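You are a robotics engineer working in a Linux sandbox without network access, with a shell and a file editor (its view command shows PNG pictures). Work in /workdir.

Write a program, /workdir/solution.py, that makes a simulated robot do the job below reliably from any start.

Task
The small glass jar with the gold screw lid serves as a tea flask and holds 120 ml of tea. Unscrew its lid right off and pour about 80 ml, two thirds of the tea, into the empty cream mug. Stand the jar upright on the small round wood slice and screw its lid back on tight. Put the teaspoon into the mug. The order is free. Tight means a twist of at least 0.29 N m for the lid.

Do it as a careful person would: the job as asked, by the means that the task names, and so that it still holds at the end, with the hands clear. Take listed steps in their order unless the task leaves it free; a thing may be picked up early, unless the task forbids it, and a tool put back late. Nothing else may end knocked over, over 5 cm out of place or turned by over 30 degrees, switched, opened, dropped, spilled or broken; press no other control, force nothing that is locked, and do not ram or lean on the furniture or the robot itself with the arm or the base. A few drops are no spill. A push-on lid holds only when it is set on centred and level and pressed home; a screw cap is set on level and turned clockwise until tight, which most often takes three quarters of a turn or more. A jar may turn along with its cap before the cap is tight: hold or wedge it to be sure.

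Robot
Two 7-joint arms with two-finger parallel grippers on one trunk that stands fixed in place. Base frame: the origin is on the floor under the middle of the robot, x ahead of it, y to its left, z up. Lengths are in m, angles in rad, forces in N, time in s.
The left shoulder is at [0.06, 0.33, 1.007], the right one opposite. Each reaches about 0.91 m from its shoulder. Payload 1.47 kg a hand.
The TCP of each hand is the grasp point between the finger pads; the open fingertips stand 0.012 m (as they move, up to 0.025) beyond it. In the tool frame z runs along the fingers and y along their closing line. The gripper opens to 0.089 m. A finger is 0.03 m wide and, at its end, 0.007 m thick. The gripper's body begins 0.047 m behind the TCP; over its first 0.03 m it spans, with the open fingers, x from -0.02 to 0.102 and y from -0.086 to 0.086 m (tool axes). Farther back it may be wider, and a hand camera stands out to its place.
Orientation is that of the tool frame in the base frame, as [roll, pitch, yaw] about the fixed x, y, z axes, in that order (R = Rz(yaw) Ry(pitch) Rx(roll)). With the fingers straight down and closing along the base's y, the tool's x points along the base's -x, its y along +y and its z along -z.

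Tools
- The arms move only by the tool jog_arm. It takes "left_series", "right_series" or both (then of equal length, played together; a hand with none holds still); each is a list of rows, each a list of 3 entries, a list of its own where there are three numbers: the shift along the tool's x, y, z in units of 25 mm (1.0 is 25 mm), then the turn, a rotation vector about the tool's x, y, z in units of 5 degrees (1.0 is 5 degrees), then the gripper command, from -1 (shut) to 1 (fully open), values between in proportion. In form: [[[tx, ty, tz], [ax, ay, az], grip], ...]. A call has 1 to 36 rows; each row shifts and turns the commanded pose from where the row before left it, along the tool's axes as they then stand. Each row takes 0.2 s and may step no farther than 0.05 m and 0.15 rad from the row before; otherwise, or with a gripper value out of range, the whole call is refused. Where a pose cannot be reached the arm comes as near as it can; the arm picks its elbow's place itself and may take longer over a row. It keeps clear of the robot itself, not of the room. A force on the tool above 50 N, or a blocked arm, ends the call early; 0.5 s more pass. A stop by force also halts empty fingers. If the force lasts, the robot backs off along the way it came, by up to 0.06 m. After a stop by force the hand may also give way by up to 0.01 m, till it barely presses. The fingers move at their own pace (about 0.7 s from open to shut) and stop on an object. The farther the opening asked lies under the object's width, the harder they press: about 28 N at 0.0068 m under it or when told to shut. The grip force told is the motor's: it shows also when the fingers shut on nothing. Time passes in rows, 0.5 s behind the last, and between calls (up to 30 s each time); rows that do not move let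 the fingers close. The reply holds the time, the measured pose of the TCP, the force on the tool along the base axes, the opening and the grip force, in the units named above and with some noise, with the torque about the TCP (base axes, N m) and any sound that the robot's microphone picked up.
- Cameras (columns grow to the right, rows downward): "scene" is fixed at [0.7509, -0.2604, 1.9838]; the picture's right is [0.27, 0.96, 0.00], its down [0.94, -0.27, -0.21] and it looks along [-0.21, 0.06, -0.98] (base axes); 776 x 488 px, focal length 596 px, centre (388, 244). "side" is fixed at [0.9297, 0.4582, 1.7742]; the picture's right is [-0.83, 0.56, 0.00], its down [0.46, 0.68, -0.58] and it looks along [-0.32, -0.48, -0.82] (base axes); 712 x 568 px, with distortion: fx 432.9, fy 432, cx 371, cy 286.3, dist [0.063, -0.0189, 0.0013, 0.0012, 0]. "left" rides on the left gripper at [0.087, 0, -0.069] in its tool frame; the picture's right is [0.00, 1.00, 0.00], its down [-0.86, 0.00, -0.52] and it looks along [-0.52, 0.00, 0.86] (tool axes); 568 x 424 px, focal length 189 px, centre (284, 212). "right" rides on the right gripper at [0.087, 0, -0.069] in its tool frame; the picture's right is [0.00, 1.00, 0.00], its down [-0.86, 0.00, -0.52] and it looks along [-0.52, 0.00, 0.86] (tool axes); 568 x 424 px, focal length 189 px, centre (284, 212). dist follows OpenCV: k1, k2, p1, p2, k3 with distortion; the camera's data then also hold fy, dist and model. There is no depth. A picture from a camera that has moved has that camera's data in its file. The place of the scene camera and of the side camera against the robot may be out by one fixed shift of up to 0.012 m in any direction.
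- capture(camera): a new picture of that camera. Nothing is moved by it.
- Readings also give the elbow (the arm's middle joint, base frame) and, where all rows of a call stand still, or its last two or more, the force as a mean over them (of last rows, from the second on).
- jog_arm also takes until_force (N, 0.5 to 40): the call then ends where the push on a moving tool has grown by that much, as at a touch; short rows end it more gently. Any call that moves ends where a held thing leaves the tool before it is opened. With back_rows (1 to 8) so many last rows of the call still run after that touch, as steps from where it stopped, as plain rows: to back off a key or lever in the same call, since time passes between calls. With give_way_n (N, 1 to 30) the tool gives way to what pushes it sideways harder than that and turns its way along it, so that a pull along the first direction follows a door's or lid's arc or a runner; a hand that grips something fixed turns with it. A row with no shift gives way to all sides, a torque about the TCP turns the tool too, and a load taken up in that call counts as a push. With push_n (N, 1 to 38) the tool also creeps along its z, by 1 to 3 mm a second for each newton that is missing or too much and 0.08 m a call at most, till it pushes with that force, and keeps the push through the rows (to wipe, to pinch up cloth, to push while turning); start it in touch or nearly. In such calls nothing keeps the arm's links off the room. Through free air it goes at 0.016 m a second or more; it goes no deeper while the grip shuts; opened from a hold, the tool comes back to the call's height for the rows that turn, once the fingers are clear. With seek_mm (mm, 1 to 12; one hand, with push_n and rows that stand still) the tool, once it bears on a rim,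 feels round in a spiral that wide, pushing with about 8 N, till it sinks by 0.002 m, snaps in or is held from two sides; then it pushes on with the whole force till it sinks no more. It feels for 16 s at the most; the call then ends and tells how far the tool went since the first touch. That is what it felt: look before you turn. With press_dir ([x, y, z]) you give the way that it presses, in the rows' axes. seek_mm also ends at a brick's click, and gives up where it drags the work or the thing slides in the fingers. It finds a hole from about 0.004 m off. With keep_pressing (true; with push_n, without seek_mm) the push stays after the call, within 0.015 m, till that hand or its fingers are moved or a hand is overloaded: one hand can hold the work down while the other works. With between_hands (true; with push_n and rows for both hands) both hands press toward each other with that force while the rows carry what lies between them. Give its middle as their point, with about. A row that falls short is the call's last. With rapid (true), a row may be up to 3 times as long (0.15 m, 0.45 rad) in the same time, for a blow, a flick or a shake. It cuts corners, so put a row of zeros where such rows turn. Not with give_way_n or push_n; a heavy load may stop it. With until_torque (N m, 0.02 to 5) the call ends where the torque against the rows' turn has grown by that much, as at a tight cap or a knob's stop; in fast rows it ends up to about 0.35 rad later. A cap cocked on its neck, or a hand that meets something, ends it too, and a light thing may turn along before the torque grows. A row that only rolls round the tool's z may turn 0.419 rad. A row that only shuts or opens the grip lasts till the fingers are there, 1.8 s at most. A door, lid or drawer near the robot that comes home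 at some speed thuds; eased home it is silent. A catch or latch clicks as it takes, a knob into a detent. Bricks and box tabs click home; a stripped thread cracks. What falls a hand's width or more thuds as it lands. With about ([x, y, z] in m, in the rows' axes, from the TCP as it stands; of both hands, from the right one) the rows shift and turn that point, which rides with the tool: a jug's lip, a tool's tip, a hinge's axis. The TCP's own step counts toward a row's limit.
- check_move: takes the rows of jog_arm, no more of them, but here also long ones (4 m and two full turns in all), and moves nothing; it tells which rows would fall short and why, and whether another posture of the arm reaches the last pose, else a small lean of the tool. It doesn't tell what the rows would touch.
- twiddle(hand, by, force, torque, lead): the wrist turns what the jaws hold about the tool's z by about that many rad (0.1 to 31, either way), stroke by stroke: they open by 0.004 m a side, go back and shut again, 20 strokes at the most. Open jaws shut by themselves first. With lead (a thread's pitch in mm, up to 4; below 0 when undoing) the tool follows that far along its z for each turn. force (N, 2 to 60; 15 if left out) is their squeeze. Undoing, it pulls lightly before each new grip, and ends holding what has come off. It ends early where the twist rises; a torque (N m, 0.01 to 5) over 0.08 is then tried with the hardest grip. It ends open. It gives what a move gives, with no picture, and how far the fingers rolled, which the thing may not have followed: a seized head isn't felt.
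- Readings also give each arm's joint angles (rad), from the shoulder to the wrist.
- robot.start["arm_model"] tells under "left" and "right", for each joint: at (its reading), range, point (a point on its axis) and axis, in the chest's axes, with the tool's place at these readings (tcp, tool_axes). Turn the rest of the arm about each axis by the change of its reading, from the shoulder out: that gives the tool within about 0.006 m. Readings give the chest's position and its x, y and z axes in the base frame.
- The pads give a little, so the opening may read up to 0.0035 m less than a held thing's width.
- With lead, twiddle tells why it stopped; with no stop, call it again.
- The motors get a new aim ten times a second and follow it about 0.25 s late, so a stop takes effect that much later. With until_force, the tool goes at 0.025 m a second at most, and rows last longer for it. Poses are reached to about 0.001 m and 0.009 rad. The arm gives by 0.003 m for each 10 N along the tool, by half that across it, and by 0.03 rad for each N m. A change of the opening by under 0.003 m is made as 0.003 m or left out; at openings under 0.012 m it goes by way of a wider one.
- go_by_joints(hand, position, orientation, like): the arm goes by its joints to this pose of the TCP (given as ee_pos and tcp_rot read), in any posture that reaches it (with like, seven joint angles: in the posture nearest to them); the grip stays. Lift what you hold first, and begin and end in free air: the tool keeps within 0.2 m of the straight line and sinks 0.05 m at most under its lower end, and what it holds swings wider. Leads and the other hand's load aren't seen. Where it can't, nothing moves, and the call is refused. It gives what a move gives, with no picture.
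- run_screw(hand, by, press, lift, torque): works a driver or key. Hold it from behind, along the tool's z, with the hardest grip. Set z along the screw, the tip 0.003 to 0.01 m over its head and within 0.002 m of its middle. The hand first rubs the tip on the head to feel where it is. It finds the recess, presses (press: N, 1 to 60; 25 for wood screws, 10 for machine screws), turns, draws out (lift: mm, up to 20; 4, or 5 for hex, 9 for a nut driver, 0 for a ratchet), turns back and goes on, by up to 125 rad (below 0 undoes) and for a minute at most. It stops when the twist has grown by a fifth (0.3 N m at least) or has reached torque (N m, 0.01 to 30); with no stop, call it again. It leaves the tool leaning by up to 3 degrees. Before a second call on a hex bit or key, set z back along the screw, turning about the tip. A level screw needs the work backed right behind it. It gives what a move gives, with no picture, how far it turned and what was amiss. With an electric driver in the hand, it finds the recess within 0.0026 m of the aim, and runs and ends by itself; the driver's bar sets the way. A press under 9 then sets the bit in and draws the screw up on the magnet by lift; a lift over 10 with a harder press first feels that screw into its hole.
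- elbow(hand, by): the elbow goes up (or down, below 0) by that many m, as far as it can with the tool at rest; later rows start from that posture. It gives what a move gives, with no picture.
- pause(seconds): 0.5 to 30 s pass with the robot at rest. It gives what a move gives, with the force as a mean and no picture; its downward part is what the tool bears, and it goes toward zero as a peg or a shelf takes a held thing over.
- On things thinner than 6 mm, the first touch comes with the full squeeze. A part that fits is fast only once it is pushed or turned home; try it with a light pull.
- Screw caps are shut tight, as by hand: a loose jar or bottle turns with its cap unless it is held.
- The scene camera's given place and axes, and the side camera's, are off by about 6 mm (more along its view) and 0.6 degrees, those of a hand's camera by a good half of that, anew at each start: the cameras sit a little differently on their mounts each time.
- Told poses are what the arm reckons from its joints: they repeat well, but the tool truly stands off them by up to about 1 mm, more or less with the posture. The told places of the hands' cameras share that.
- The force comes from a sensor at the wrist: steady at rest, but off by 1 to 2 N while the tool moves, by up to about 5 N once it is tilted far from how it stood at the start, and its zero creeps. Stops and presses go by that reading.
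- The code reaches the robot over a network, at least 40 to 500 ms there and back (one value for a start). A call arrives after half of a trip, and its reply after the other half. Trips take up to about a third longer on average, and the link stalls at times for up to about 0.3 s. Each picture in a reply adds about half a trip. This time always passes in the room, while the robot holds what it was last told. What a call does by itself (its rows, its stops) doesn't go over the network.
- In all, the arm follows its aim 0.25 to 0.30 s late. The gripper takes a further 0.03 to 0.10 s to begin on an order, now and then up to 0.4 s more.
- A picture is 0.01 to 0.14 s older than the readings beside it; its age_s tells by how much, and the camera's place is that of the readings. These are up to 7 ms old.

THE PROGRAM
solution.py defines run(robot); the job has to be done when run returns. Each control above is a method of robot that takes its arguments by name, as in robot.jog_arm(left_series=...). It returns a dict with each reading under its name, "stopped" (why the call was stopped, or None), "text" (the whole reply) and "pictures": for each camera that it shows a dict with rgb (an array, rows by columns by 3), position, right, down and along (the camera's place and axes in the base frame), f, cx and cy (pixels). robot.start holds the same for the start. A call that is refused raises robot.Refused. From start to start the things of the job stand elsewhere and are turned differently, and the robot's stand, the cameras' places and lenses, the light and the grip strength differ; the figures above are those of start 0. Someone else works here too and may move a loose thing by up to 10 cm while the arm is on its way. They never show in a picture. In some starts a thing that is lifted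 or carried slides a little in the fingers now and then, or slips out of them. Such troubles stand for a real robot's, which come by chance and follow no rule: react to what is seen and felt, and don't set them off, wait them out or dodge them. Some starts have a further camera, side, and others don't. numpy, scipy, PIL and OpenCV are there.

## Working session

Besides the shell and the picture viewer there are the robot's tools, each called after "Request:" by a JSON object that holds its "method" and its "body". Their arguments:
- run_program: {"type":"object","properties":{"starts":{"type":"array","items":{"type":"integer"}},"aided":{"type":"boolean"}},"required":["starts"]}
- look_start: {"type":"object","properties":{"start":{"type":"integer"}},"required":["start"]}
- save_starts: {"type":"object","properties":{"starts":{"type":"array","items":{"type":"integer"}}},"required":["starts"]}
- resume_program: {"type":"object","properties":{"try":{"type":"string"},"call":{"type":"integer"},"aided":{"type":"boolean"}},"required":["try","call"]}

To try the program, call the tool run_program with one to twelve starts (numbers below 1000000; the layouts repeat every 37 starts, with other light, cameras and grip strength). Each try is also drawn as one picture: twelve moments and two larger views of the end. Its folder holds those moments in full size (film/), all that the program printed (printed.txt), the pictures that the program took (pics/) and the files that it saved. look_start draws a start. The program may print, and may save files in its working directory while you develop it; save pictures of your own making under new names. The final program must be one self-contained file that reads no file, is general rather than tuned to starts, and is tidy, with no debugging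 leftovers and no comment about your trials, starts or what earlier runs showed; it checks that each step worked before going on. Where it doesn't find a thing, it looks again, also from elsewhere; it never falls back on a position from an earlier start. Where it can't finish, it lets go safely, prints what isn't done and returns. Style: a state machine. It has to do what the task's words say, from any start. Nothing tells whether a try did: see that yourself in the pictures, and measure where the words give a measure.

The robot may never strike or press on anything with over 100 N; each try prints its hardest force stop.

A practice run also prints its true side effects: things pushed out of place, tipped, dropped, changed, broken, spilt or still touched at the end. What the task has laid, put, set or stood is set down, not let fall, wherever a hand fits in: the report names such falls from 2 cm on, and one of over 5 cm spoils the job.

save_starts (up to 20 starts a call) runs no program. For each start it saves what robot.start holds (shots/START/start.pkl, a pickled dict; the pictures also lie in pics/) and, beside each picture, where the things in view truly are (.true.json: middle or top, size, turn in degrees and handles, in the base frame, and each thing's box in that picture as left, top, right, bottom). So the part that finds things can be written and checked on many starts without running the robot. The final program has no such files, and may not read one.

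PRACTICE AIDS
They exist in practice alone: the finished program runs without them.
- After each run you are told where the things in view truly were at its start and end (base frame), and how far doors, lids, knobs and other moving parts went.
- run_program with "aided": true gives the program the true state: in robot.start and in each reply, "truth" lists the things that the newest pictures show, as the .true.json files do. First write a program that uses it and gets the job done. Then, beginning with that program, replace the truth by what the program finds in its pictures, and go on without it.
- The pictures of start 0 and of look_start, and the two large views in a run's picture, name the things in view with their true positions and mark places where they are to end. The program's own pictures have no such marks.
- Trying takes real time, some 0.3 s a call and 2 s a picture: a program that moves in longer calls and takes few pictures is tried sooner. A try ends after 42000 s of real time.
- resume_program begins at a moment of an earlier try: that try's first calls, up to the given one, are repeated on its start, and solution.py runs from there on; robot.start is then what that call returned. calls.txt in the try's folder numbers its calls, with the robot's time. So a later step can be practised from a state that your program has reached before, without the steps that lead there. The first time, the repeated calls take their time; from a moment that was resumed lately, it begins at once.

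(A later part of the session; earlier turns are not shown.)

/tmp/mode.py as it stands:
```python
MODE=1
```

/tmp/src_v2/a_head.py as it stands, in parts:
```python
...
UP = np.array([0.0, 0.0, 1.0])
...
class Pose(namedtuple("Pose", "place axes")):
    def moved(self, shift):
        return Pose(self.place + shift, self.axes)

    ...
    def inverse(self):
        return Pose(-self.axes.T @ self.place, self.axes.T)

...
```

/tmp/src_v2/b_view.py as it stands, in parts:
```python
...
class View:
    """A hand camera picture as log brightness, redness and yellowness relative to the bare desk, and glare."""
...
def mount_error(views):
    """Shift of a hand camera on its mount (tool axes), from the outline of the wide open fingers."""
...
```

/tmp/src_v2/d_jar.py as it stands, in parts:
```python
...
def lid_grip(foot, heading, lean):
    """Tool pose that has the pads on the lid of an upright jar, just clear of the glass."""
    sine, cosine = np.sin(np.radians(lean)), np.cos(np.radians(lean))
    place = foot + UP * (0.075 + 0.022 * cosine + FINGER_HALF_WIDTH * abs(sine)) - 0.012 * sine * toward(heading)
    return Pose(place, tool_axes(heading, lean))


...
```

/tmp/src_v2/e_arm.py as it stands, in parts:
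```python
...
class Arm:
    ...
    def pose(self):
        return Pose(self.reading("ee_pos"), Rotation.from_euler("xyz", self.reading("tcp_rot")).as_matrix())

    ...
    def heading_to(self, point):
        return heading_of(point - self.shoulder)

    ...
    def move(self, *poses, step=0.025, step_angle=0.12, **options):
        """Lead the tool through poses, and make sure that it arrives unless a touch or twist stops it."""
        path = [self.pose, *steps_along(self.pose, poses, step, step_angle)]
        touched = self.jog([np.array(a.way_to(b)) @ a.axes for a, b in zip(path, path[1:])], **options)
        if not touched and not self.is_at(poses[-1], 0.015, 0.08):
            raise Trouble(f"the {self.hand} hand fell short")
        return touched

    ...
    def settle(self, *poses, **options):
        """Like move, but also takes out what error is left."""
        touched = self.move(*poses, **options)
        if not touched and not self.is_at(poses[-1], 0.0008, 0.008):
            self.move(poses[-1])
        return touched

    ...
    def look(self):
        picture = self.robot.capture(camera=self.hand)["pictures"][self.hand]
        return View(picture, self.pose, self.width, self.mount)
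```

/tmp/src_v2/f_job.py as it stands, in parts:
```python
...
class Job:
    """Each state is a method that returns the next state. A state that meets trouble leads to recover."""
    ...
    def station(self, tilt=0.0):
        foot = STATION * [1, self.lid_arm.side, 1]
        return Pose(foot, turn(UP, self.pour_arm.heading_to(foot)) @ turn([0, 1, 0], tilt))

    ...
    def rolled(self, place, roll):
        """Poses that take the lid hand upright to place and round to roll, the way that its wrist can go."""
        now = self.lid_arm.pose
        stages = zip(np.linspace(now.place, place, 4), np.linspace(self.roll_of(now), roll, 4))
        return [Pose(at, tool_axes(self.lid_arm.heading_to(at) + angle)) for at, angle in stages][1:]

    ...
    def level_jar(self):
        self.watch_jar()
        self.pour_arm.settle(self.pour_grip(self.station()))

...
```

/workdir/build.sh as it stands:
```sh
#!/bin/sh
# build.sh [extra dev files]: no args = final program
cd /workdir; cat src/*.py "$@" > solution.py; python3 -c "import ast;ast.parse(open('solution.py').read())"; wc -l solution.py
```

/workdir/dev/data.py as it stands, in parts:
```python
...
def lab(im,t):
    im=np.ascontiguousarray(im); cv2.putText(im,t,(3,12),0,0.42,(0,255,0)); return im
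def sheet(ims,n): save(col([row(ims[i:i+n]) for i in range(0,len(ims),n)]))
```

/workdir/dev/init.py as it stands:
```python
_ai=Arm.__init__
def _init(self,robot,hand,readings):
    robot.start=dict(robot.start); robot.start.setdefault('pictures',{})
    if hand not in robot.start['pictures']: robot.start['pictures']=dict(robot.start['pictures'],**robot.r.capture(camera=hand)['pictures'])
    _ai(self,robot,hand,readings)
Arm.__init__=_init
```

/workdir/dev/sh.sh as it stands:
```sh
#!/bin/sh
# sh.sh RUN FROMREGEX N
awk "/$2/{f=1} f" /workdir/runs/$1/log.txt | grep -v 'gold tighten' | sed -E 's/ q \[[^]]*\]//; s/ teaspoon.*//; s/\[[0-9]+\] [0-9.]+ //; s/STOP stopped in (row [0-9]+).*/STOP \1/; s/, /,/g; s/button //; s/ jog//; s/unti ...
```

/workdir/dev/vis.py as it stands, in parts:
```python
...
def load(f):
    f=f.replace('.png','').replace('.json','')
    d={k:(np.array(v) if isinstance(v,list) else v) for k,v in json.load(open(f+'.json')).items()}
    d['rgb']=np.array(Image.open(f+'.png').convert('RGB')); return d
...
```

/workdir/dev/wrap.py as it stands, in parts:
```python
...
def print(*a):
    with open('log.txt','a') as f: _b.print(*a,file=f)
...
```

View /workdir/runs/035_start1496/film.png

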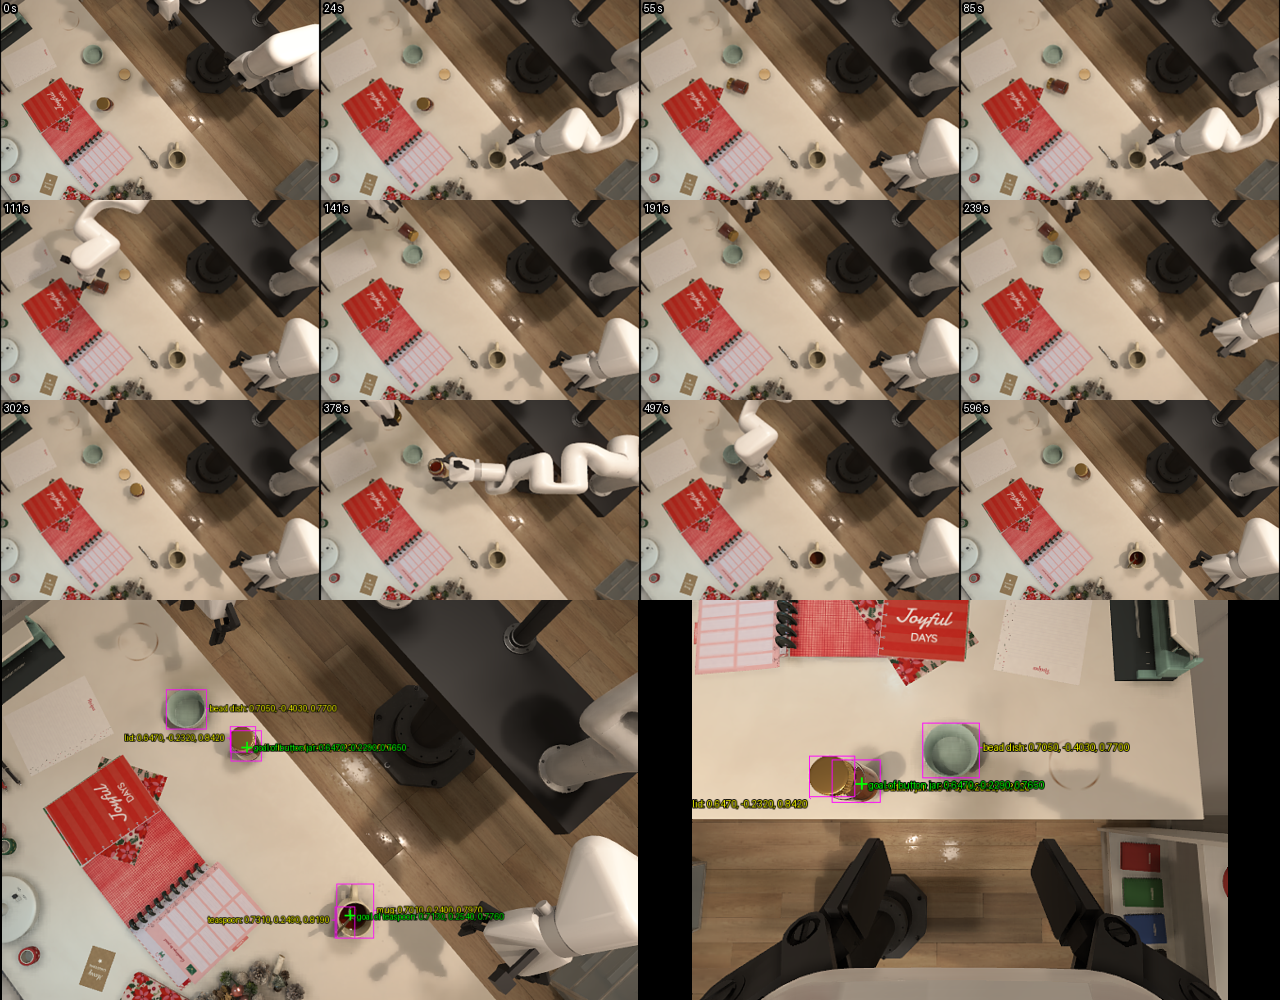

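```bash
cd /workdir && cat > dev/ends.py <<'E'
"""ends.py RUN: the last hand-camera view of the mug and of the jar of each try."""
exec(open('/workdir/dev/data.py').read())
ims=[]
for d in sorted(glob.glob(f'/workdir/runs/{sys.argv[1]}_*')):
    fs=sorted([f for f in glob.glob(d+'/pics/*.png') if f.endswith(('left.png','right.png'))],key=lambda f:int(f.split('/')[-1].split('_')[0]))
    for f in fs[-2:]:
        im=np.array(Image.open(f).convert('RGB'))[130:290,204:364]
        ims.append(lab(cv2.resize(im,(200,200),interpolation=cv2.INTER_CUBIC),d.split('start')[1]))
sheet(ims,6)
E
python3 dev/ends.py 035
```

```text
(no output)
```

View /tmp/m.png

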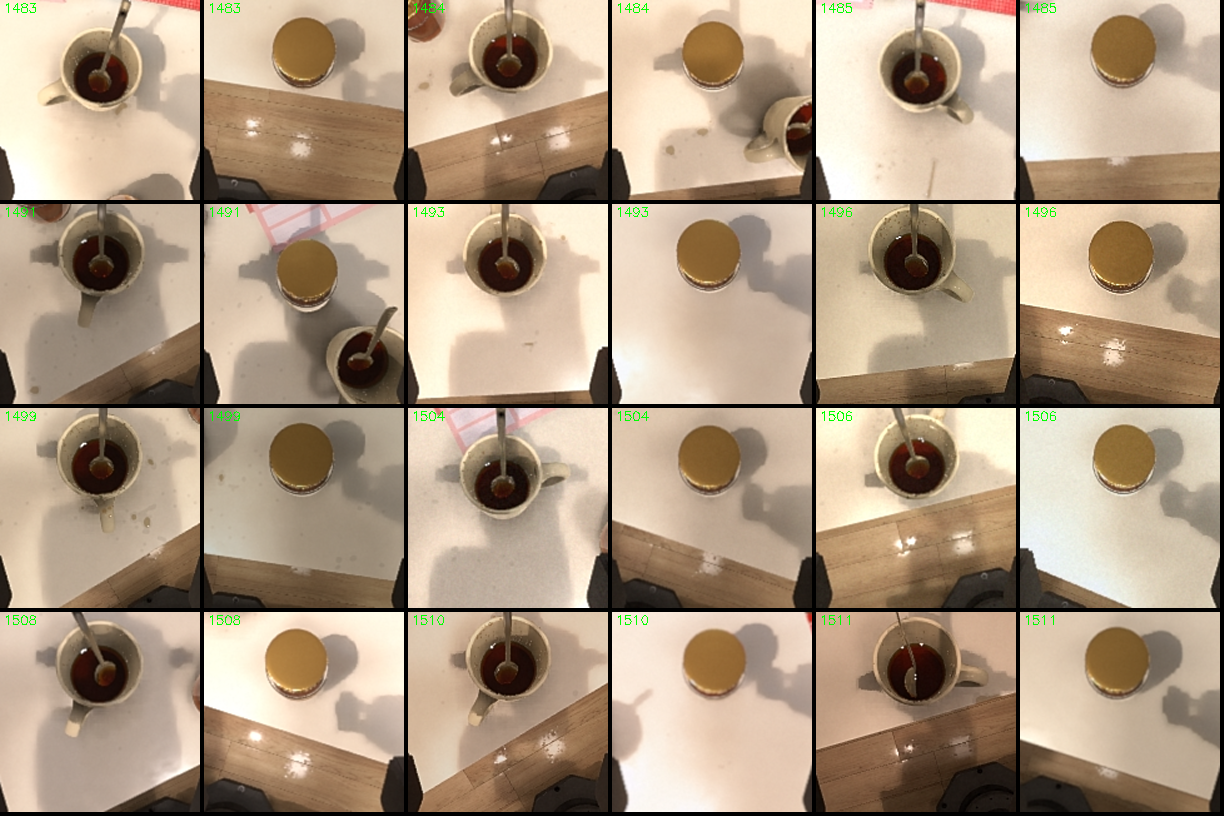

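Request:
{"method": "run_program", "body": {"starts": [2849,2850,2851,2855,2856,2857,2858,2859,2861,2863,2864,2866]}}

```text
start 2849: the program ran to its end; ended at 284 s after 142 calls; force stops 0; side effects: none; picture: runs/036_start2849/film.png
truly, at the start (base frame, m): button jar middle [0.797, -0.242, 0.794], turned 166.0 degrees; mug middle [0.729, 0.051, 0.797], turned 161.0 degrees; birch slice middle [0.76, -0.125, 0.754], turned 101.0 degrees; teaspoon middle [0.774, 0.35, 0.757], turned 73.0 degrees
truly, at the end (base frame, m): button jar middle [0.761, -0.127, 0.802], turned 176.0 degrees; mug middle [0.729, 0.051, 0.797], turned 161.0 degrees; birch slice middle [0.76, -0.125, 0.754], turned 101.0 degrees; teaspoon middle [0.764, 0.037, 0.819], turned 158.0 degrees; bead dish middle [0.705, -0.472, 0.77], turned -90.0 degrees; lid middle [0.761, -0.127, 0.842], turned -136.0 degrees; plywood plaque middle [0.83, 0.56, 0.752], turned -87.0 degrees; plywood gift tag middle [0.826, 0.665, 0.752], turned -109.0 degrees
truly, parts that move: planner back cover turns from 0 (shut) to 190 (open) degrees: 184.8 at the start, 184.8 to 184.8 on the way, 184.8 at the end; planner front cover turns from -2 (shut) to 190 (open) degrees: 184.8 at the start, 184.8 to 184.8 on the way, 184.8 at the end
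The mug holds about 81 ml of the jar's 122 ml.
The lid is on by 266 degrees, with a twist of 0.50 N m.
The job is done.

start 2850: the program ran to its end; ended at 296 s after 167 calls; force stops 0; side effects: none; picture: runs/036_start2850/film.png
truly, at the start (base frame, m): button jar middle [0.615, 0.116, 0.794], turned -146.0 degrees; mug middle [0.819, 0.39, 0.797], turned 74.0 degrees; birch slice middle [0.763, -0.063, 0.754], turned -125.0 degrees; teaspoon middle [0.645, 0.276, 0.757], turned 169.0 degrees; lid middle [0.615, 0.116, 0.834], turned -146.0 degrees
truly, at the end (base frame, m): button jar middle [0.765, -0.063, 0.802], turned 179.0 degrees; mug middle [0.819, 0.39, 0.797], turned 74.0 degrees; birch slice middle [0.763, -0.063, 0.754], turned -125.0 degrees; teaspoon middle [0.831, 0.373, 0.818], turned -179.0 degrees; bead dish middle [0.705, -0.271, 0.77], turned -90.0 degrees; plywood plaque middle [0.83, 0.61, 0.752], turned -87.0 degrees; lid middle [0.765, -0.063, 0.842], turned 57.0 degrees
truly, parts that move: planner back cover turns from 0 (shut) to 190 (open) degrees: 184.8 at the start, 184.8 to 184.8 on the way, 184.8 at the end; planner front cover turns from -2 (shut) to 190 (open) degrees: 184.8 at the start, 184.8 to 184.8 on the way, 184.8 at the end
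The mug holds about 76 ml of the jar's 120 ml.
The lid is on by 268 degrees, with a twist of 0.49 N m.
The job is done.

start 2851: the program ran to its end; ended at 296 s after 142 calls; force stops 0; side effects: none; picture: runs/036_start2851/film.png
truly, at the start (base frame, m): button jar middle [0.643, -0.218, 0.794], turned 94.0 degrees; mug middle [0.807, 0.108, 0.797], turned -83.0 degrees; birch slice middle [0.823, -0.107, 0.754], turned 139.0 degrees; teaspoon middle [0.686, 0.336, 0.757], turned -131.0 degrees; lid middle [0.643, -0.218, 0.834], turned 94.0 degrees
truly, at the end (base frame, m): button jar middle [0.824, -0.107, 0.802], turned 76.0 degrees; mug middle [0.807, 0.108, 0.797], turned -83.0 degrees; birch slice middle [0.823, -0.107, 0.754], turned 139.0 degrees; teaspoon middle [0.823, 0.12, 0.819], turned 165.0 degrees; bead dish middle [0.705, -0.508, 0.77], turned -90.0 degrees; plywood plaque middle [0.83, 0.51, 0.752], turned -87.0 degrees; plywood gift tag middle [0.826, 0.615, 0.752], turned -109.0 degrees; lid middle [0.824, -0.107, 0.842], turned 121.0 degrees
truly, parts that move: planner back cover turns from 0 (shut) to 190 (open) degrees: 184.8 at the start, 184.8 to 184.8 on the way, 184.8 at the end; planner front cover turns from -2 (shut) to 190 (open) degrees: 184.8 at the start, 184.8 to 184.8 on the way, 184.8 at the end
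The mug holds about 85 ml of the jar's 120 ml.
The lid is on by 265 degrees, with a twist of 0.53 N m.
The job is done.

start 2855: the program ran to its end; ended at 252 s after 140 calls; force stops 0; side effects: none; picture: runs/036_start2855/film.png
truly, at the start (base frame, m): button jar middle [0.698, -0.156, 0.794], turned 39.0 degrees; mug middle [0.804, 0.079, 0.797], turned -73.0 degrees; birch slice middle [0.674, 0.01, 0.754], turned -165.0 degrees; teaspoon middle [0.695, 0.471, 0.757], turned 37.0 degrees; bead dish middle [0.657, -0.46, 0.77], turned -90.0 degrees
truly, at the end (base frame, m): button jar middle [0.674, 0.011, 0.802], turned 45.0 degrees; mug middle [0.804, 0.079, 0.797], turned -73.0 degrees; birch slice middle [0.674, 0.01, 0.754], turned -165.0 degrees; teaspoon middle [0.817, 0.089, 0.819], turned 161.0 degrees; bead dish middle [0.657, -0.46, 0.77], turned -90.0 degrees; plywood plaque middle [0.83, 0.61, 0.752], turned -87.0 degrees
truly, parts that move: planner back cover turns from 0 (shut) to 190 (open) degrees: 184.8 at the start, 184.8 to 184.8 on the way, 184.8 at the end; planner front cover turns from -2 (shut) to 190 (open) degrees: 184.8 at the start, 184.8 to 184.8 on the way, 184.8 at the end
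The mug holds about 80 ml of the jar's 124 ml.
The lid is on by 265 degrees, with a twist of 0.52 N m.
The job is done.

start 2856: the program ran to its end; ended at 248 s after 142 calls; force stops 0; side effects: none; picture: runs/036_start2856/film.png
truly, at the start (base frame, m): button jar middle [0.761, -0.448, 0.794], turned -103.0 degrees; mug middle [0.68, -0.121, 0.797], turned -163.0 degrees; birch slice middle [0.74, -0.312, 0.754], turned 41.0 degrees; teaspoon middle [0.582, 0.165, 0.757], turned -166.0 degrees
truly, at the end (base frame, m): button jar middle [0.741, -0.313, 0.802], turned -90.0 degrees; mug middle [0.68, -0.121, 0.797], turned -162.0 degrees; birch slice middle [0.74, -0.312, 0.754], turned 41.0 degrees; teaspoon middle [0.712, -0.125, 0.818], turned 143.0 degrees; lid middle [0.741, -0.313, 0.842], turned -43.0 degrees; bead dish middle [0.655, -0.631, 0.77], turned -90.0 degrees; plywood plaque middle [0.78, 0.51, 0.752], turned -87.0 degrees; plywood gift tag middle [0.776, 0.615, 0.752], turned -109.0 degrees
truly, parts that move: planner front cover turns from -2 (shut) to 190 (open) degrees: 184.8 at the start, 184.8 to 184.8 on the way, 184.8 at the end; planner back cover turns from 0 (shut) to 190 (open) degrees: 184.8 at the start, 184.8 to 184.8 on the way, 184.8 at the end
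The mug holds about 78 ml of the jar's 121 ml.
The lid is on by 268 degrees, with a twist of 0.54 N m.
The job is done.

start 2857: the program ran to its end; ended at 276 s after 140 calls; force stops 0; side effects: none; picture: runs/036_start2857/film.png
truly, at the start (base frame, m): button jar middle [0.729, -0.244, 0.794], turned -17.0 degrees; mug middle [0.812, 0.153, 0.797], turned -148.0 degrees; birch slice middle [0.776, -0.043, 0.754], turned 49.0 degrees; teaspoon middle [0.779, 0.413, 0.757], turned 70.0 degrees
truly, at the end (base frame, m): button jar middle [0.778, -0.042, 0.802], turned -19.0 degrees; mug middle [0.812, 0.153, 0.797], turned -148.0 degrees; birch slice middle [0.776, -0.043, 0.754], turned 49.0 degrees; teaspoon middle [0.844, 0.157, 0.818], turned 166.0 degrees; bead dish middle [0.755, -0.408, 0.77], turned -90.0 degrees; plywood plaque middle [0.88, 0.61, 0.752], turned -87.0 degrees
truly, parts that move: planner back cover turns from 0 (shut) to 190 (open) degrees: 184.8 at the start, 184.8 to 184.8 on the way, 184.8 at the end; planner front cover turns from -2 (shut) to 190 (open) degrees: 184.8 at the start, 184.8 to 184.8 on the way, 184.8 at the end
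The mug holds about 79 ml of the jar's 123 ml.
The lid is on by 262 degrees, with a twist of 0.48 N m.
The job is done.

start 2858: the program ran to its end; ended at 307 s after 168 calls; force stops 0; side effects: none; picture: runs/036_start2858/film.png
truly, at the start (base frame, m): button jar middle [0.562, -0.306, 0.794], turned -177.0 degrees; mug middle [0.718, 0.02, 0.797], turned 160.0 degrees; birch slice middle [0.59, -0.134, 0.754], turned -49.0 degrees; teaspoon middle [0.695, 0.198, 0.757], turned -49.0 degrees; lid middle [0.562, -0.306, 0.834], turned -177.0 degrees
truly, at the end (base frame, m): button jar middle [0.592, -0.134, 0.802], turned -164.0 degrees; mug middle [0.718, 0.02, 0.797], turned 160.0 degrees; birch slice middle [0.59, -0.134, 0.754], turned -49.0 degrees; teaspoon middle [0.756, 0.004, 0.821], turned 155.0 degrees; bead dish middle [0.655, -0.502, 0.77], turned -90.0 degrees; lid middle [0.592, -0.134, 0.842], turned -116.0 degrees; plywood plaque middle [0.78, 0.51, 0.752], turned -87.0 degrees; plywood gift tag middle [0.776, 0.615, 0.752], turned -109.0 degrees; glue brush middle [0.91, 0.43, 0.755], turned -4.0 degrees; plywood gift tag middle [0.788, 0.715, 0.752], turned -95.0 degrees
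truly, parts that move: planner back cover turns from 0 (shut) to 190 (open) degrees: 184.8 at the start, 184.8 to 184.8 on the way, 184.8 at the end; planner front cover turns from -2 (shut) to 190 (open) degrees: 184.8 at the start, 184.8 to 184.8 on the way, 184.8 at the end
The mug holds about 83 ml of the jar's 120 ml.
The lid is on by 266 degrees, with a twist of 0.52 N m.
Trouble in take_spoon: the spoon has slipped out of the left hand
The job is done.

start 2859: the program ran to its end; ended at 280 s after 142 calls; force stops 0; side effects: none; picture: runs/036_start2859/film.png
truly, at the start (base frame, m): button jar middle [0.556, -0.267, 0.794], turned -1.0 degrees; mug middle [0.766, 0.091, 0.797], turned -66.0 degrees; birch slice middle [0.563, 0.116, 0.754], turned -46.0 degrees; teaspoon middle [0.655, 0.257, 0.757], turned -31.0 degrees; lid middle [0.556, -0.267, 0.834], turned -1.0 degrees
truly, at the end (base frame, m): button jar middle [0.563, 0.116, 0.802], turned 30.0 degrees; mug middle [0.766, 0.091, 0.797], turned -66.0 degrees; birch slice middle [0.563, 0.116, 0.754], turned -46.0 degrees; teaspoon middle [0.78, 0.1, 0.821], turned 163.0 degrees; bead dish middle [0.655, -0.512, 0.77], turned -90.0 degrees; lid middle [0.563, 0.116, 0.842], turned 80.0 degrees; plywood plaque middle [0.78, 0.51, 0.752], turned -87.0 degrees; plywood gift tag middle [0.776, 0.615, 0.752], turned -109.0 degrees; glue brush middle [0.91, 0.43, 0.755], turned -4.0 degrees; plywood gift tag middle [0.788, 0.715, 0.752], turned -95.0 degrees
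truly, parts that move: planner back cover turns from 0 (shut) to 190 (open) degrees: 184.8 at the start, 184.8 to 184.8 on the way, 184.8 at the end; planner front cover turns from -2 (shut) to 190 (open) degrees: 184.8 at the start, 184.8 to 184.8 on the way, 184.8 at the end
The mug holds about 76 ml of the jar's 121 ml.
The lid is on by 264 degrees, with a twist of 0.48 N m.
The job is done.

start 2861: the program ran to its end; ended at 248 s after 138 calls; force stops 0; side effects: none; picture: runs/036_start2861/film.png
truly, at the start (base frame, m): button jar middle [0.696, -0.368, 0.794], turned 137.0 degrees; mug middle [0.744, -0.057, 0.797], turned -171.0 degrees; birch slice middle [0.622, -0.04, 0.754], turned 108.0 degrees; teaspoon middle [0.748, 0.196, 0.757], turned -40.0 degrees
truly, at the end (base frame, m): button jar middle [0.624, -0.039, 0.802], turned 168.0 degrees; mug middle [0.744, -0.057, 0.797], turned -171.0 degrees; birch slice middle [0.622, -0.04, 0.754], turned 108.0 degrees; teaspoon middle [0.773, -0.069, 0.819], turned 125.0 degrees; bead dish middle [0.705, -0.582, 0.77], turned -90.0 degrees; plywood plaque middle [0.83, 0.56, 0.752], turned -87.0 degrees; lid middle [0.624, -0.039, 0.842], turned -145.0 degrees; plywood gift tag middle [0.826, 0.665, 0.752], turned -109.0 degrees
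truly, parts that move: planner front cover turns from -2 (shut) to 190 (open) degrees: 184.8 at the start, 184.8 to 184.8 on the way, 184.8 at the end; planner back cover turns from 0 (shut) to 190 (open) degrees: 184.8 at the start, 184.8 to 184.8 on the way, 184.8 at the end
The mug holds about 77 ml of the jar's 122 ml.
The lid is on by 264 degrees, with a twist of 0.50 N m.
The job is done.

start 2863: the program ran to its end; ended at 261 s after 142 calls; force stops 0; side effects: none; picture: runs/036_start2863/film.png
truly, at the start (base frame, m): button jar middle [0.624, -0.436, 0.794], turned -136.0 degrees; mug middle [0.763, -0.037, 0.797], turned 95.0 degrees; birch slice middle [0.757, -0.152, 0.754], turned 151.0 degrees; teaspoon middle [0.749, 0.33, 0.757], turned -52.0 degrees; lid middle [0.624, -0.436, 0.834], turned -136.0 degrees
truly, at the end (base frame, m): button jar middle [0.758, -0.151, 0.802], turned -103.0 degrees; mug middle [0.763, -0.037, 0.797], turned 95.0 degrees; birch slice middle [0.757, -0.152, 0.754], turned 151.0 degrees; teaspoon middle [0.782, -0.063, 0.819], turned 150.0 degrees; bead dish middle [0.705, -0.6, 0.77], turned -90.0 degrees; lid middle [0.758, -0.151, 0.842], turned -58.0 degrees; plywood plaque middle [0.83, 0.56, 0.752], turned -87.0 degrees; plywood gift tag middle [0.826, 0.665, 0.752], turned -109.0 degrees
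truly, parts that move: planner front cover turns from -2 (shut) to 190 (open) degrees: 184.8 at the start, 184.8 to 184.8 on the way, 184.8 at the end; planner back cover turns from 0 (shut) to 190 (open) degrees: 184.8 at the start, 184.8 to 184.8 on the way, 184.8 at the end; top left pedestal drawer slides from 0 (shut) to 393 (open) mm: 0 at the start, 0 to 0 on the way, 0 at the end
The mug holds about 84 ml of the jar's 119 ml.
The lid is on by 264 degrees, with a twist of 0.52 N m.
The job is done.

start 2864: the program ran to its end; ended at 282 s after 142 calls; force stops 0; side effects: none; picture: runs/036_start2864/film.png
truly, at the start (base frame, m): button jar middle [0.724, -0.134, 0.794], turned -92.0 degrees; mug middle [0.665, 0.155, 0.797], turned 77.0 degrees; birch slice middle [0.63, -0.087, 0.754], turned 46.0 degrees; teaspoon middle [0.715, 0.337, 0.757], turned 34.0 degrees
truly, at the end (base frame, m): button jar middle [0.629, -0.086, 0.802], turned -78.0 degrees; mug middle [0.665, 0.155, 0.797], turned 77.0 degrees; birch slice middle [0.63, -0.087, 0.754], turned 46.0 degrees; teaspoon middle [0.679, 0.13, 0.82], turned 160.0 degrees; bead dish middle [0.705, -0.443, 0.77], turned -90.0 degrees; lid middle [0.629, -0.086, 0.842], turned -36.0 degrees; plywood plaque middle [0.83, 0.56, 0.752], turned -87.0 degrees
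truly, parts that move: planner back cover turns from 0 (shut) to 190 (open) degrees: 184.8 at the start, 184.8 to 184.8 on the way, 184.8 at the end; planner front cover turns from -2 (shut) to 190 (open) degrees: 184.8 at the start, 184.8 to 184.8 on the way, 184.8 at the end
The mug holds about 81 ml of the jar's 119 ml.
The lid is on by 265 degrees, with a twist of 0.51 N m.
The job is done.

start 2866: the program ran to its end; ended at 349 s after 201 calls; force stops 0; side effects: none; picture: runs/036_start2866/film.png
truly, at the start (base frame, m): button jar middle [0.765, 0.052, 0.794], turned -96.0 degrees; mug middle [0.745, 0.315, 0.797], turned -37.0 degrees; birch slice middle [0.798, 0.2, 0.754], turned -100.0 degrees; teaspoon middle [0.636, 0.428, 0.757], turned -98.0 degrees
truly, at the end (base frame, m): button jar middle [0.639, -0.001, 0.794], turned -66.0 degrees; mug middle [0.745, 0.315, 0.797], turned -37.0 degrees; birch slice middle [0.798, 0.2, 0.754], turned -100.0 degrees; teaspoon middle [0.752, 0.326, 0.82], turned 179.0 degrees; bead dish middle [0.705, -0.363, 0.77], turned -90.0 degrees; plywood plaque middle [0.83, 0.61, 0.752], turned -87.0 degrees
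truly, parts that move: planner front cover turns from -2 (shut) to 190 (open) degrees: 184.8 at the start, 184.8 to 184.9 on the way, 184.9 at the end; planner back cover turns from 0 (shut) to 190 (open) degrees: 184.8 at the start, 184.8 to 184.9 on the way, 184.9 at the end; second left pedestal drawer slides from 0 (shut) to 393 (open) mm: 0 at the start, 0 to 0 on the way, 0 at the end
The mug holds about 81 ml of the jar's 120 ml.
Trouble in tighten: the right hand fell short
Trouble in tighten: the right hand fell short
Trouble in tighten: the right hand fell short
Trouble in tighten: the right hand fell short
Trouble in tighten: the right hand fell short
Trouble in tighten: the right hand fell short
Trouble in tighten: the right hand fell short
Trouble in tighten: the right hand fell short
Trouble in pass_jar_on: the jar has moved
Not done: screwing the lid back on tight; standing the jar on the wood slice.
```

```bash
cd /workdir && ls runs/036_start2866/pics | grep png | tr '\n' ' '; echo; grep -n capture runs/036_start2866/calls.txt | cut -d: -f2 | awk '{printf "%s ",$1}'; echo; cat runs/036_start2866/pics/$(ls runs/036_start2866/pics | grep json | sed -n 25p) | tr -d ' \n' | cut -c1-500; cat > /tmp/p1.py <<'E'
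exec(open('/workdir/dev/data.py').read())
d='/workdir/runs/'+sys.argv[1]
fs=sorted([f for f in glob.glob(d+'/pics/*.png') if f.endswith(('left.png','right.png')) and '/000' not in f],key=lambda f:int(f.split('/')[-1].split('_')[0]))
sheet([lab(np.array(Image.open(f).convert('RGB'))[60:400,134:434],f.split('/')[-1]) for f in fs[int(sys.argv[2]):int(sys.argv[3])]],4)
E
python3 /tmp/p1.py 036_start2866 16 28
```

```text
000_left.png 000_right.png 000_scene.png 000_side.png 002_left.png 004_left.png 007_right.png 009_right.png 012_left.png 014_left.png 017_right.png 019_right.png 022_left.png 025_left.png 029_right.png 032_right.png 046_left.png 059_left.png 070_left.png 076_left.png 079_left.png 083_left.png 088_left.png 102_left.png 108_left.png 114_left.png 119_left.png 125_left.png 130_left.png 136_left.png 141_left.png 148_left.png 165_right.png 170_right.png 174_right.png 184_left.png 186_left.png 189_right.png 191_right.png 193_right.png 196_left.png 199_left.png 201_left.png 203_left.png 205_right.png 207_right.png 209_right.png 211_right.png 214_left.png 217_left.png 226_left.png 234_left.png 
2 4 6 8 10 12 14 16 18 21 24 26 37 47 56 60 63 66 70 82 87 92 97 102 107 112 117 123 138 142 146 155 157 159 161 163 166 168 170 172 174 176 178 180 182 185 193 200 
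{"position":[0.6073,-0.1506,1.0476],"right":[-0.6644,-0.7474,-0.0017],"down":[-0.397,0.3548,-0.8465],"along":[0.6333,-0.5617,-0.5324],"f":189.0,"cx":284.0,"cy":212.0,"age_s":0.039}
```

View /tmp/m.png

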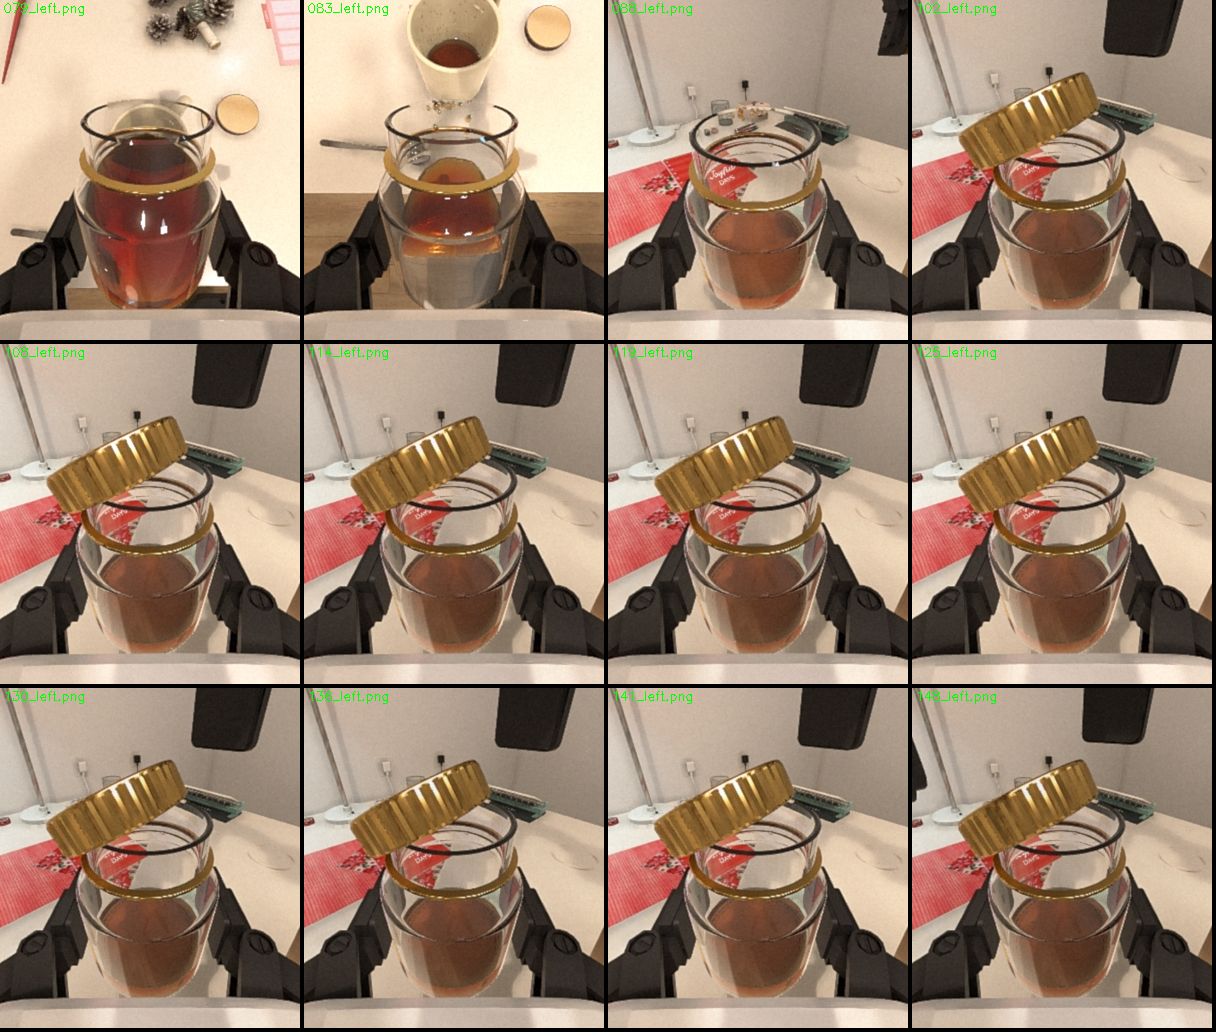

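Request:
{"method": "save_starts", "body": {"starts": [2866]}}

```text
shots/2866: start.pkl, pics/000_scene.true.json, pics/000_right.true.json, pics/000_left.true.json, pics/000_side.true.json
```

```bash
cd /workdir && cat > /tmp/mt.py <<'E'
exec(open('/workdir/dev/data.py').read())
import json
class R: start=pickle.load(open('/workdir/shots/2866/start.pkl','rb'))
job=Job(R); out={}
for arm,ns in zip(job.arms,(('002','004'),('007','009'))):
    c=R.start['pictures'][arm.hand]; cam=lambda c:Pose(np.array(c['position']),np.column_stack([c['right'],c['down'],c['along']]))
    rel=arm.pose.inverse()@cam(c); vs=[]
    for n in ns:
        f=f'/workdir/runs/036_start2866/pics/{n}_{arm.hand}'; p=json.load(open(f+'.json')); p['rgb']=np.array(Image.open(f+'.png').convert('RGB'))
        vs.append(View(p,cam(p)@rel.inverse(),0.089,arm.mount))
    out[arm.hand]=(arm.mount+mount_error(vs)).round(5).tolist()
open('/tmp/mode.py','w').write('MOUNT=%r\n'%out); print(out)
E
python3 /tmp/mt.py; cat > dev/x7.py <<'E'
def _hook(job):
    def go():
        L,R=job.arms; job.lid_arm,job.pour_arm=R,L
        for a,l in((L,'glass'),(R,'lid')): a.asked_opening=0; a.load=l; a.mount=np.array(MOUNT[a.hand])
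        job.jar_in_hand=L.pose.inverse()@job.station()
        R.look(); job.level_jar()
        foot=job.station().place; ab=L.heading_to(foot)-R.heading_to(foot)
        seat=lid_grip(foot+UP*0.005,L.heading_to(foot),0)
        R.move(*job.rolled(seat.place+UP*0.04,ab)); L.look(); R.look()
        R.settle(seat.moved(UP*0.03)); L.look(); R.look()
    job.run=go
E
./build.sh dev/wrap.py dev/init.py dev/x7.py /tmp/mode.py
```

```text
{'left': [0.08495, 0.00087, -0.06758], 'right': [0.08349, -0.00033, -0.06587]}
1679 solution.py
```

Request:
{"method": "resume_program", "body": {"try": "036_start2866", "call": 69, "aided": true}}

```text
start 2866: the program ran to its end; ended at 148 s after 11 calls; force stops 0; side effects: button jar is still touched; button jar/cap is still touched; picture: runs/038_start2866/film.png
truly, at the start (base frame, m): button jar middle [0.765, 0.052, 0.794], turned -96.0 degrees; mug middle [0.745, 0.315, 0.797], turned -37.0 degrees; birch slice middle [0.798, 0.2, 0.754], turned -100.0 degrees; teaspoon middle [0.636, 0.428, 0.757], turned -98.0 degrees
truly, at the end (base frame, m): button jar middle [0.662, -0.205, 0.977], turned -57.0 degrees; mug middle [0.745, 0.315, 0.797], turned -37.0 degrees; birch slice middle [0.798, 0.2, 0.754], turned -100.0 degrees; teaspoon middle [0.636, 0.428, 0.757], turned -98.0 degrees; lid middle [0.661, -0.201, 1.053], turned 36.0 degrees; bead dish middle [0.705, -0.363, 0.77], turned -90.0 degrees; floral sheet middle [0.998, -0.316, 0.751], its own corners [[0.854, -0.308, 0.75], [0.951, -0.46, 0.75], [1.149, -0.333, 0.75], [1.052, -0.181, 0.755]], 100% lying open; planner back cover middle [1.033, -0.168, 0.755], turned to 184.8 degrees (shut 0.0, open 190.0); disc planner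 middle [1.031, -0.069, 0.766], turned -89.0 degrees
truly, parts that move: planner front cover turns from -2 (shut) to 190 (open) degrees: 184.8 at the start, 184.8 to 184.8 on the way, 184.8 at the end; planner back cover turns from 0 (shut) to 190 (open) degrees: 184.8 at the start, 184.8 to 184.8 on the way, 184.8 at the end
```

```bash
cd /workdir && r=$(ls runs | tail -1); echo $r; dev/sh.sh $r LOOK 30; python3 /tmp/p1.py $r 0 8
```

```text
038_start2866
1 LOOK ? right jar [.66,-.202,.97] t4 y-57.0 lid [.66,-.439,1.046] t0 y-135.0
2 LOOK level_jar left jar [.66,-.202,.969] t4 y-57.0 lid [.66,-.439,1.046] t0 y-135.0
   SIGHT gold level_jar 2 fit .39 d [-1.2,1.6,-7.4] [1.9,.8] err [-1.1,4.4,-2.4]
3 level_jar l 1  [.6607,-.2005,.9656] [-.127,-1.49,2.539] F [.4,.0,-2.9] T [-.11,-.14,-.03] w .0653 24.5 
4 ? r 30  [.6601,-.1999,1.0704] [3.141,-.002,-.721] F [-.1,-.1,-.2] T [.02,-.02,.0] w .0568 26.5 
5 LOOK ? left jar [.662,-.204,.977] t6 y-57.0 lid [.661,-.201,1.061] t1 y37.0
6 LOOK ? right jar [.662,-.205,.977] t6 y-57.0 lid [.661,-.201,1.062] t1 y37.0
7 ? r 1  [.66,-.2,1.0623] [3.142,.0,-.724] F [-.5,-.1,.1] T [.0,-.07,.0] w .0568 25.4 
8 LOOK ? left jar [.662,-.205,.977] t6 y-57.0 lid [.661,-.201,1.053] t1 y36.0
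9 LOOK ? right jar [.662,-.205,.977] t6 y-57.0 lid [.661,-.201,1.053] t1 y36.0
```

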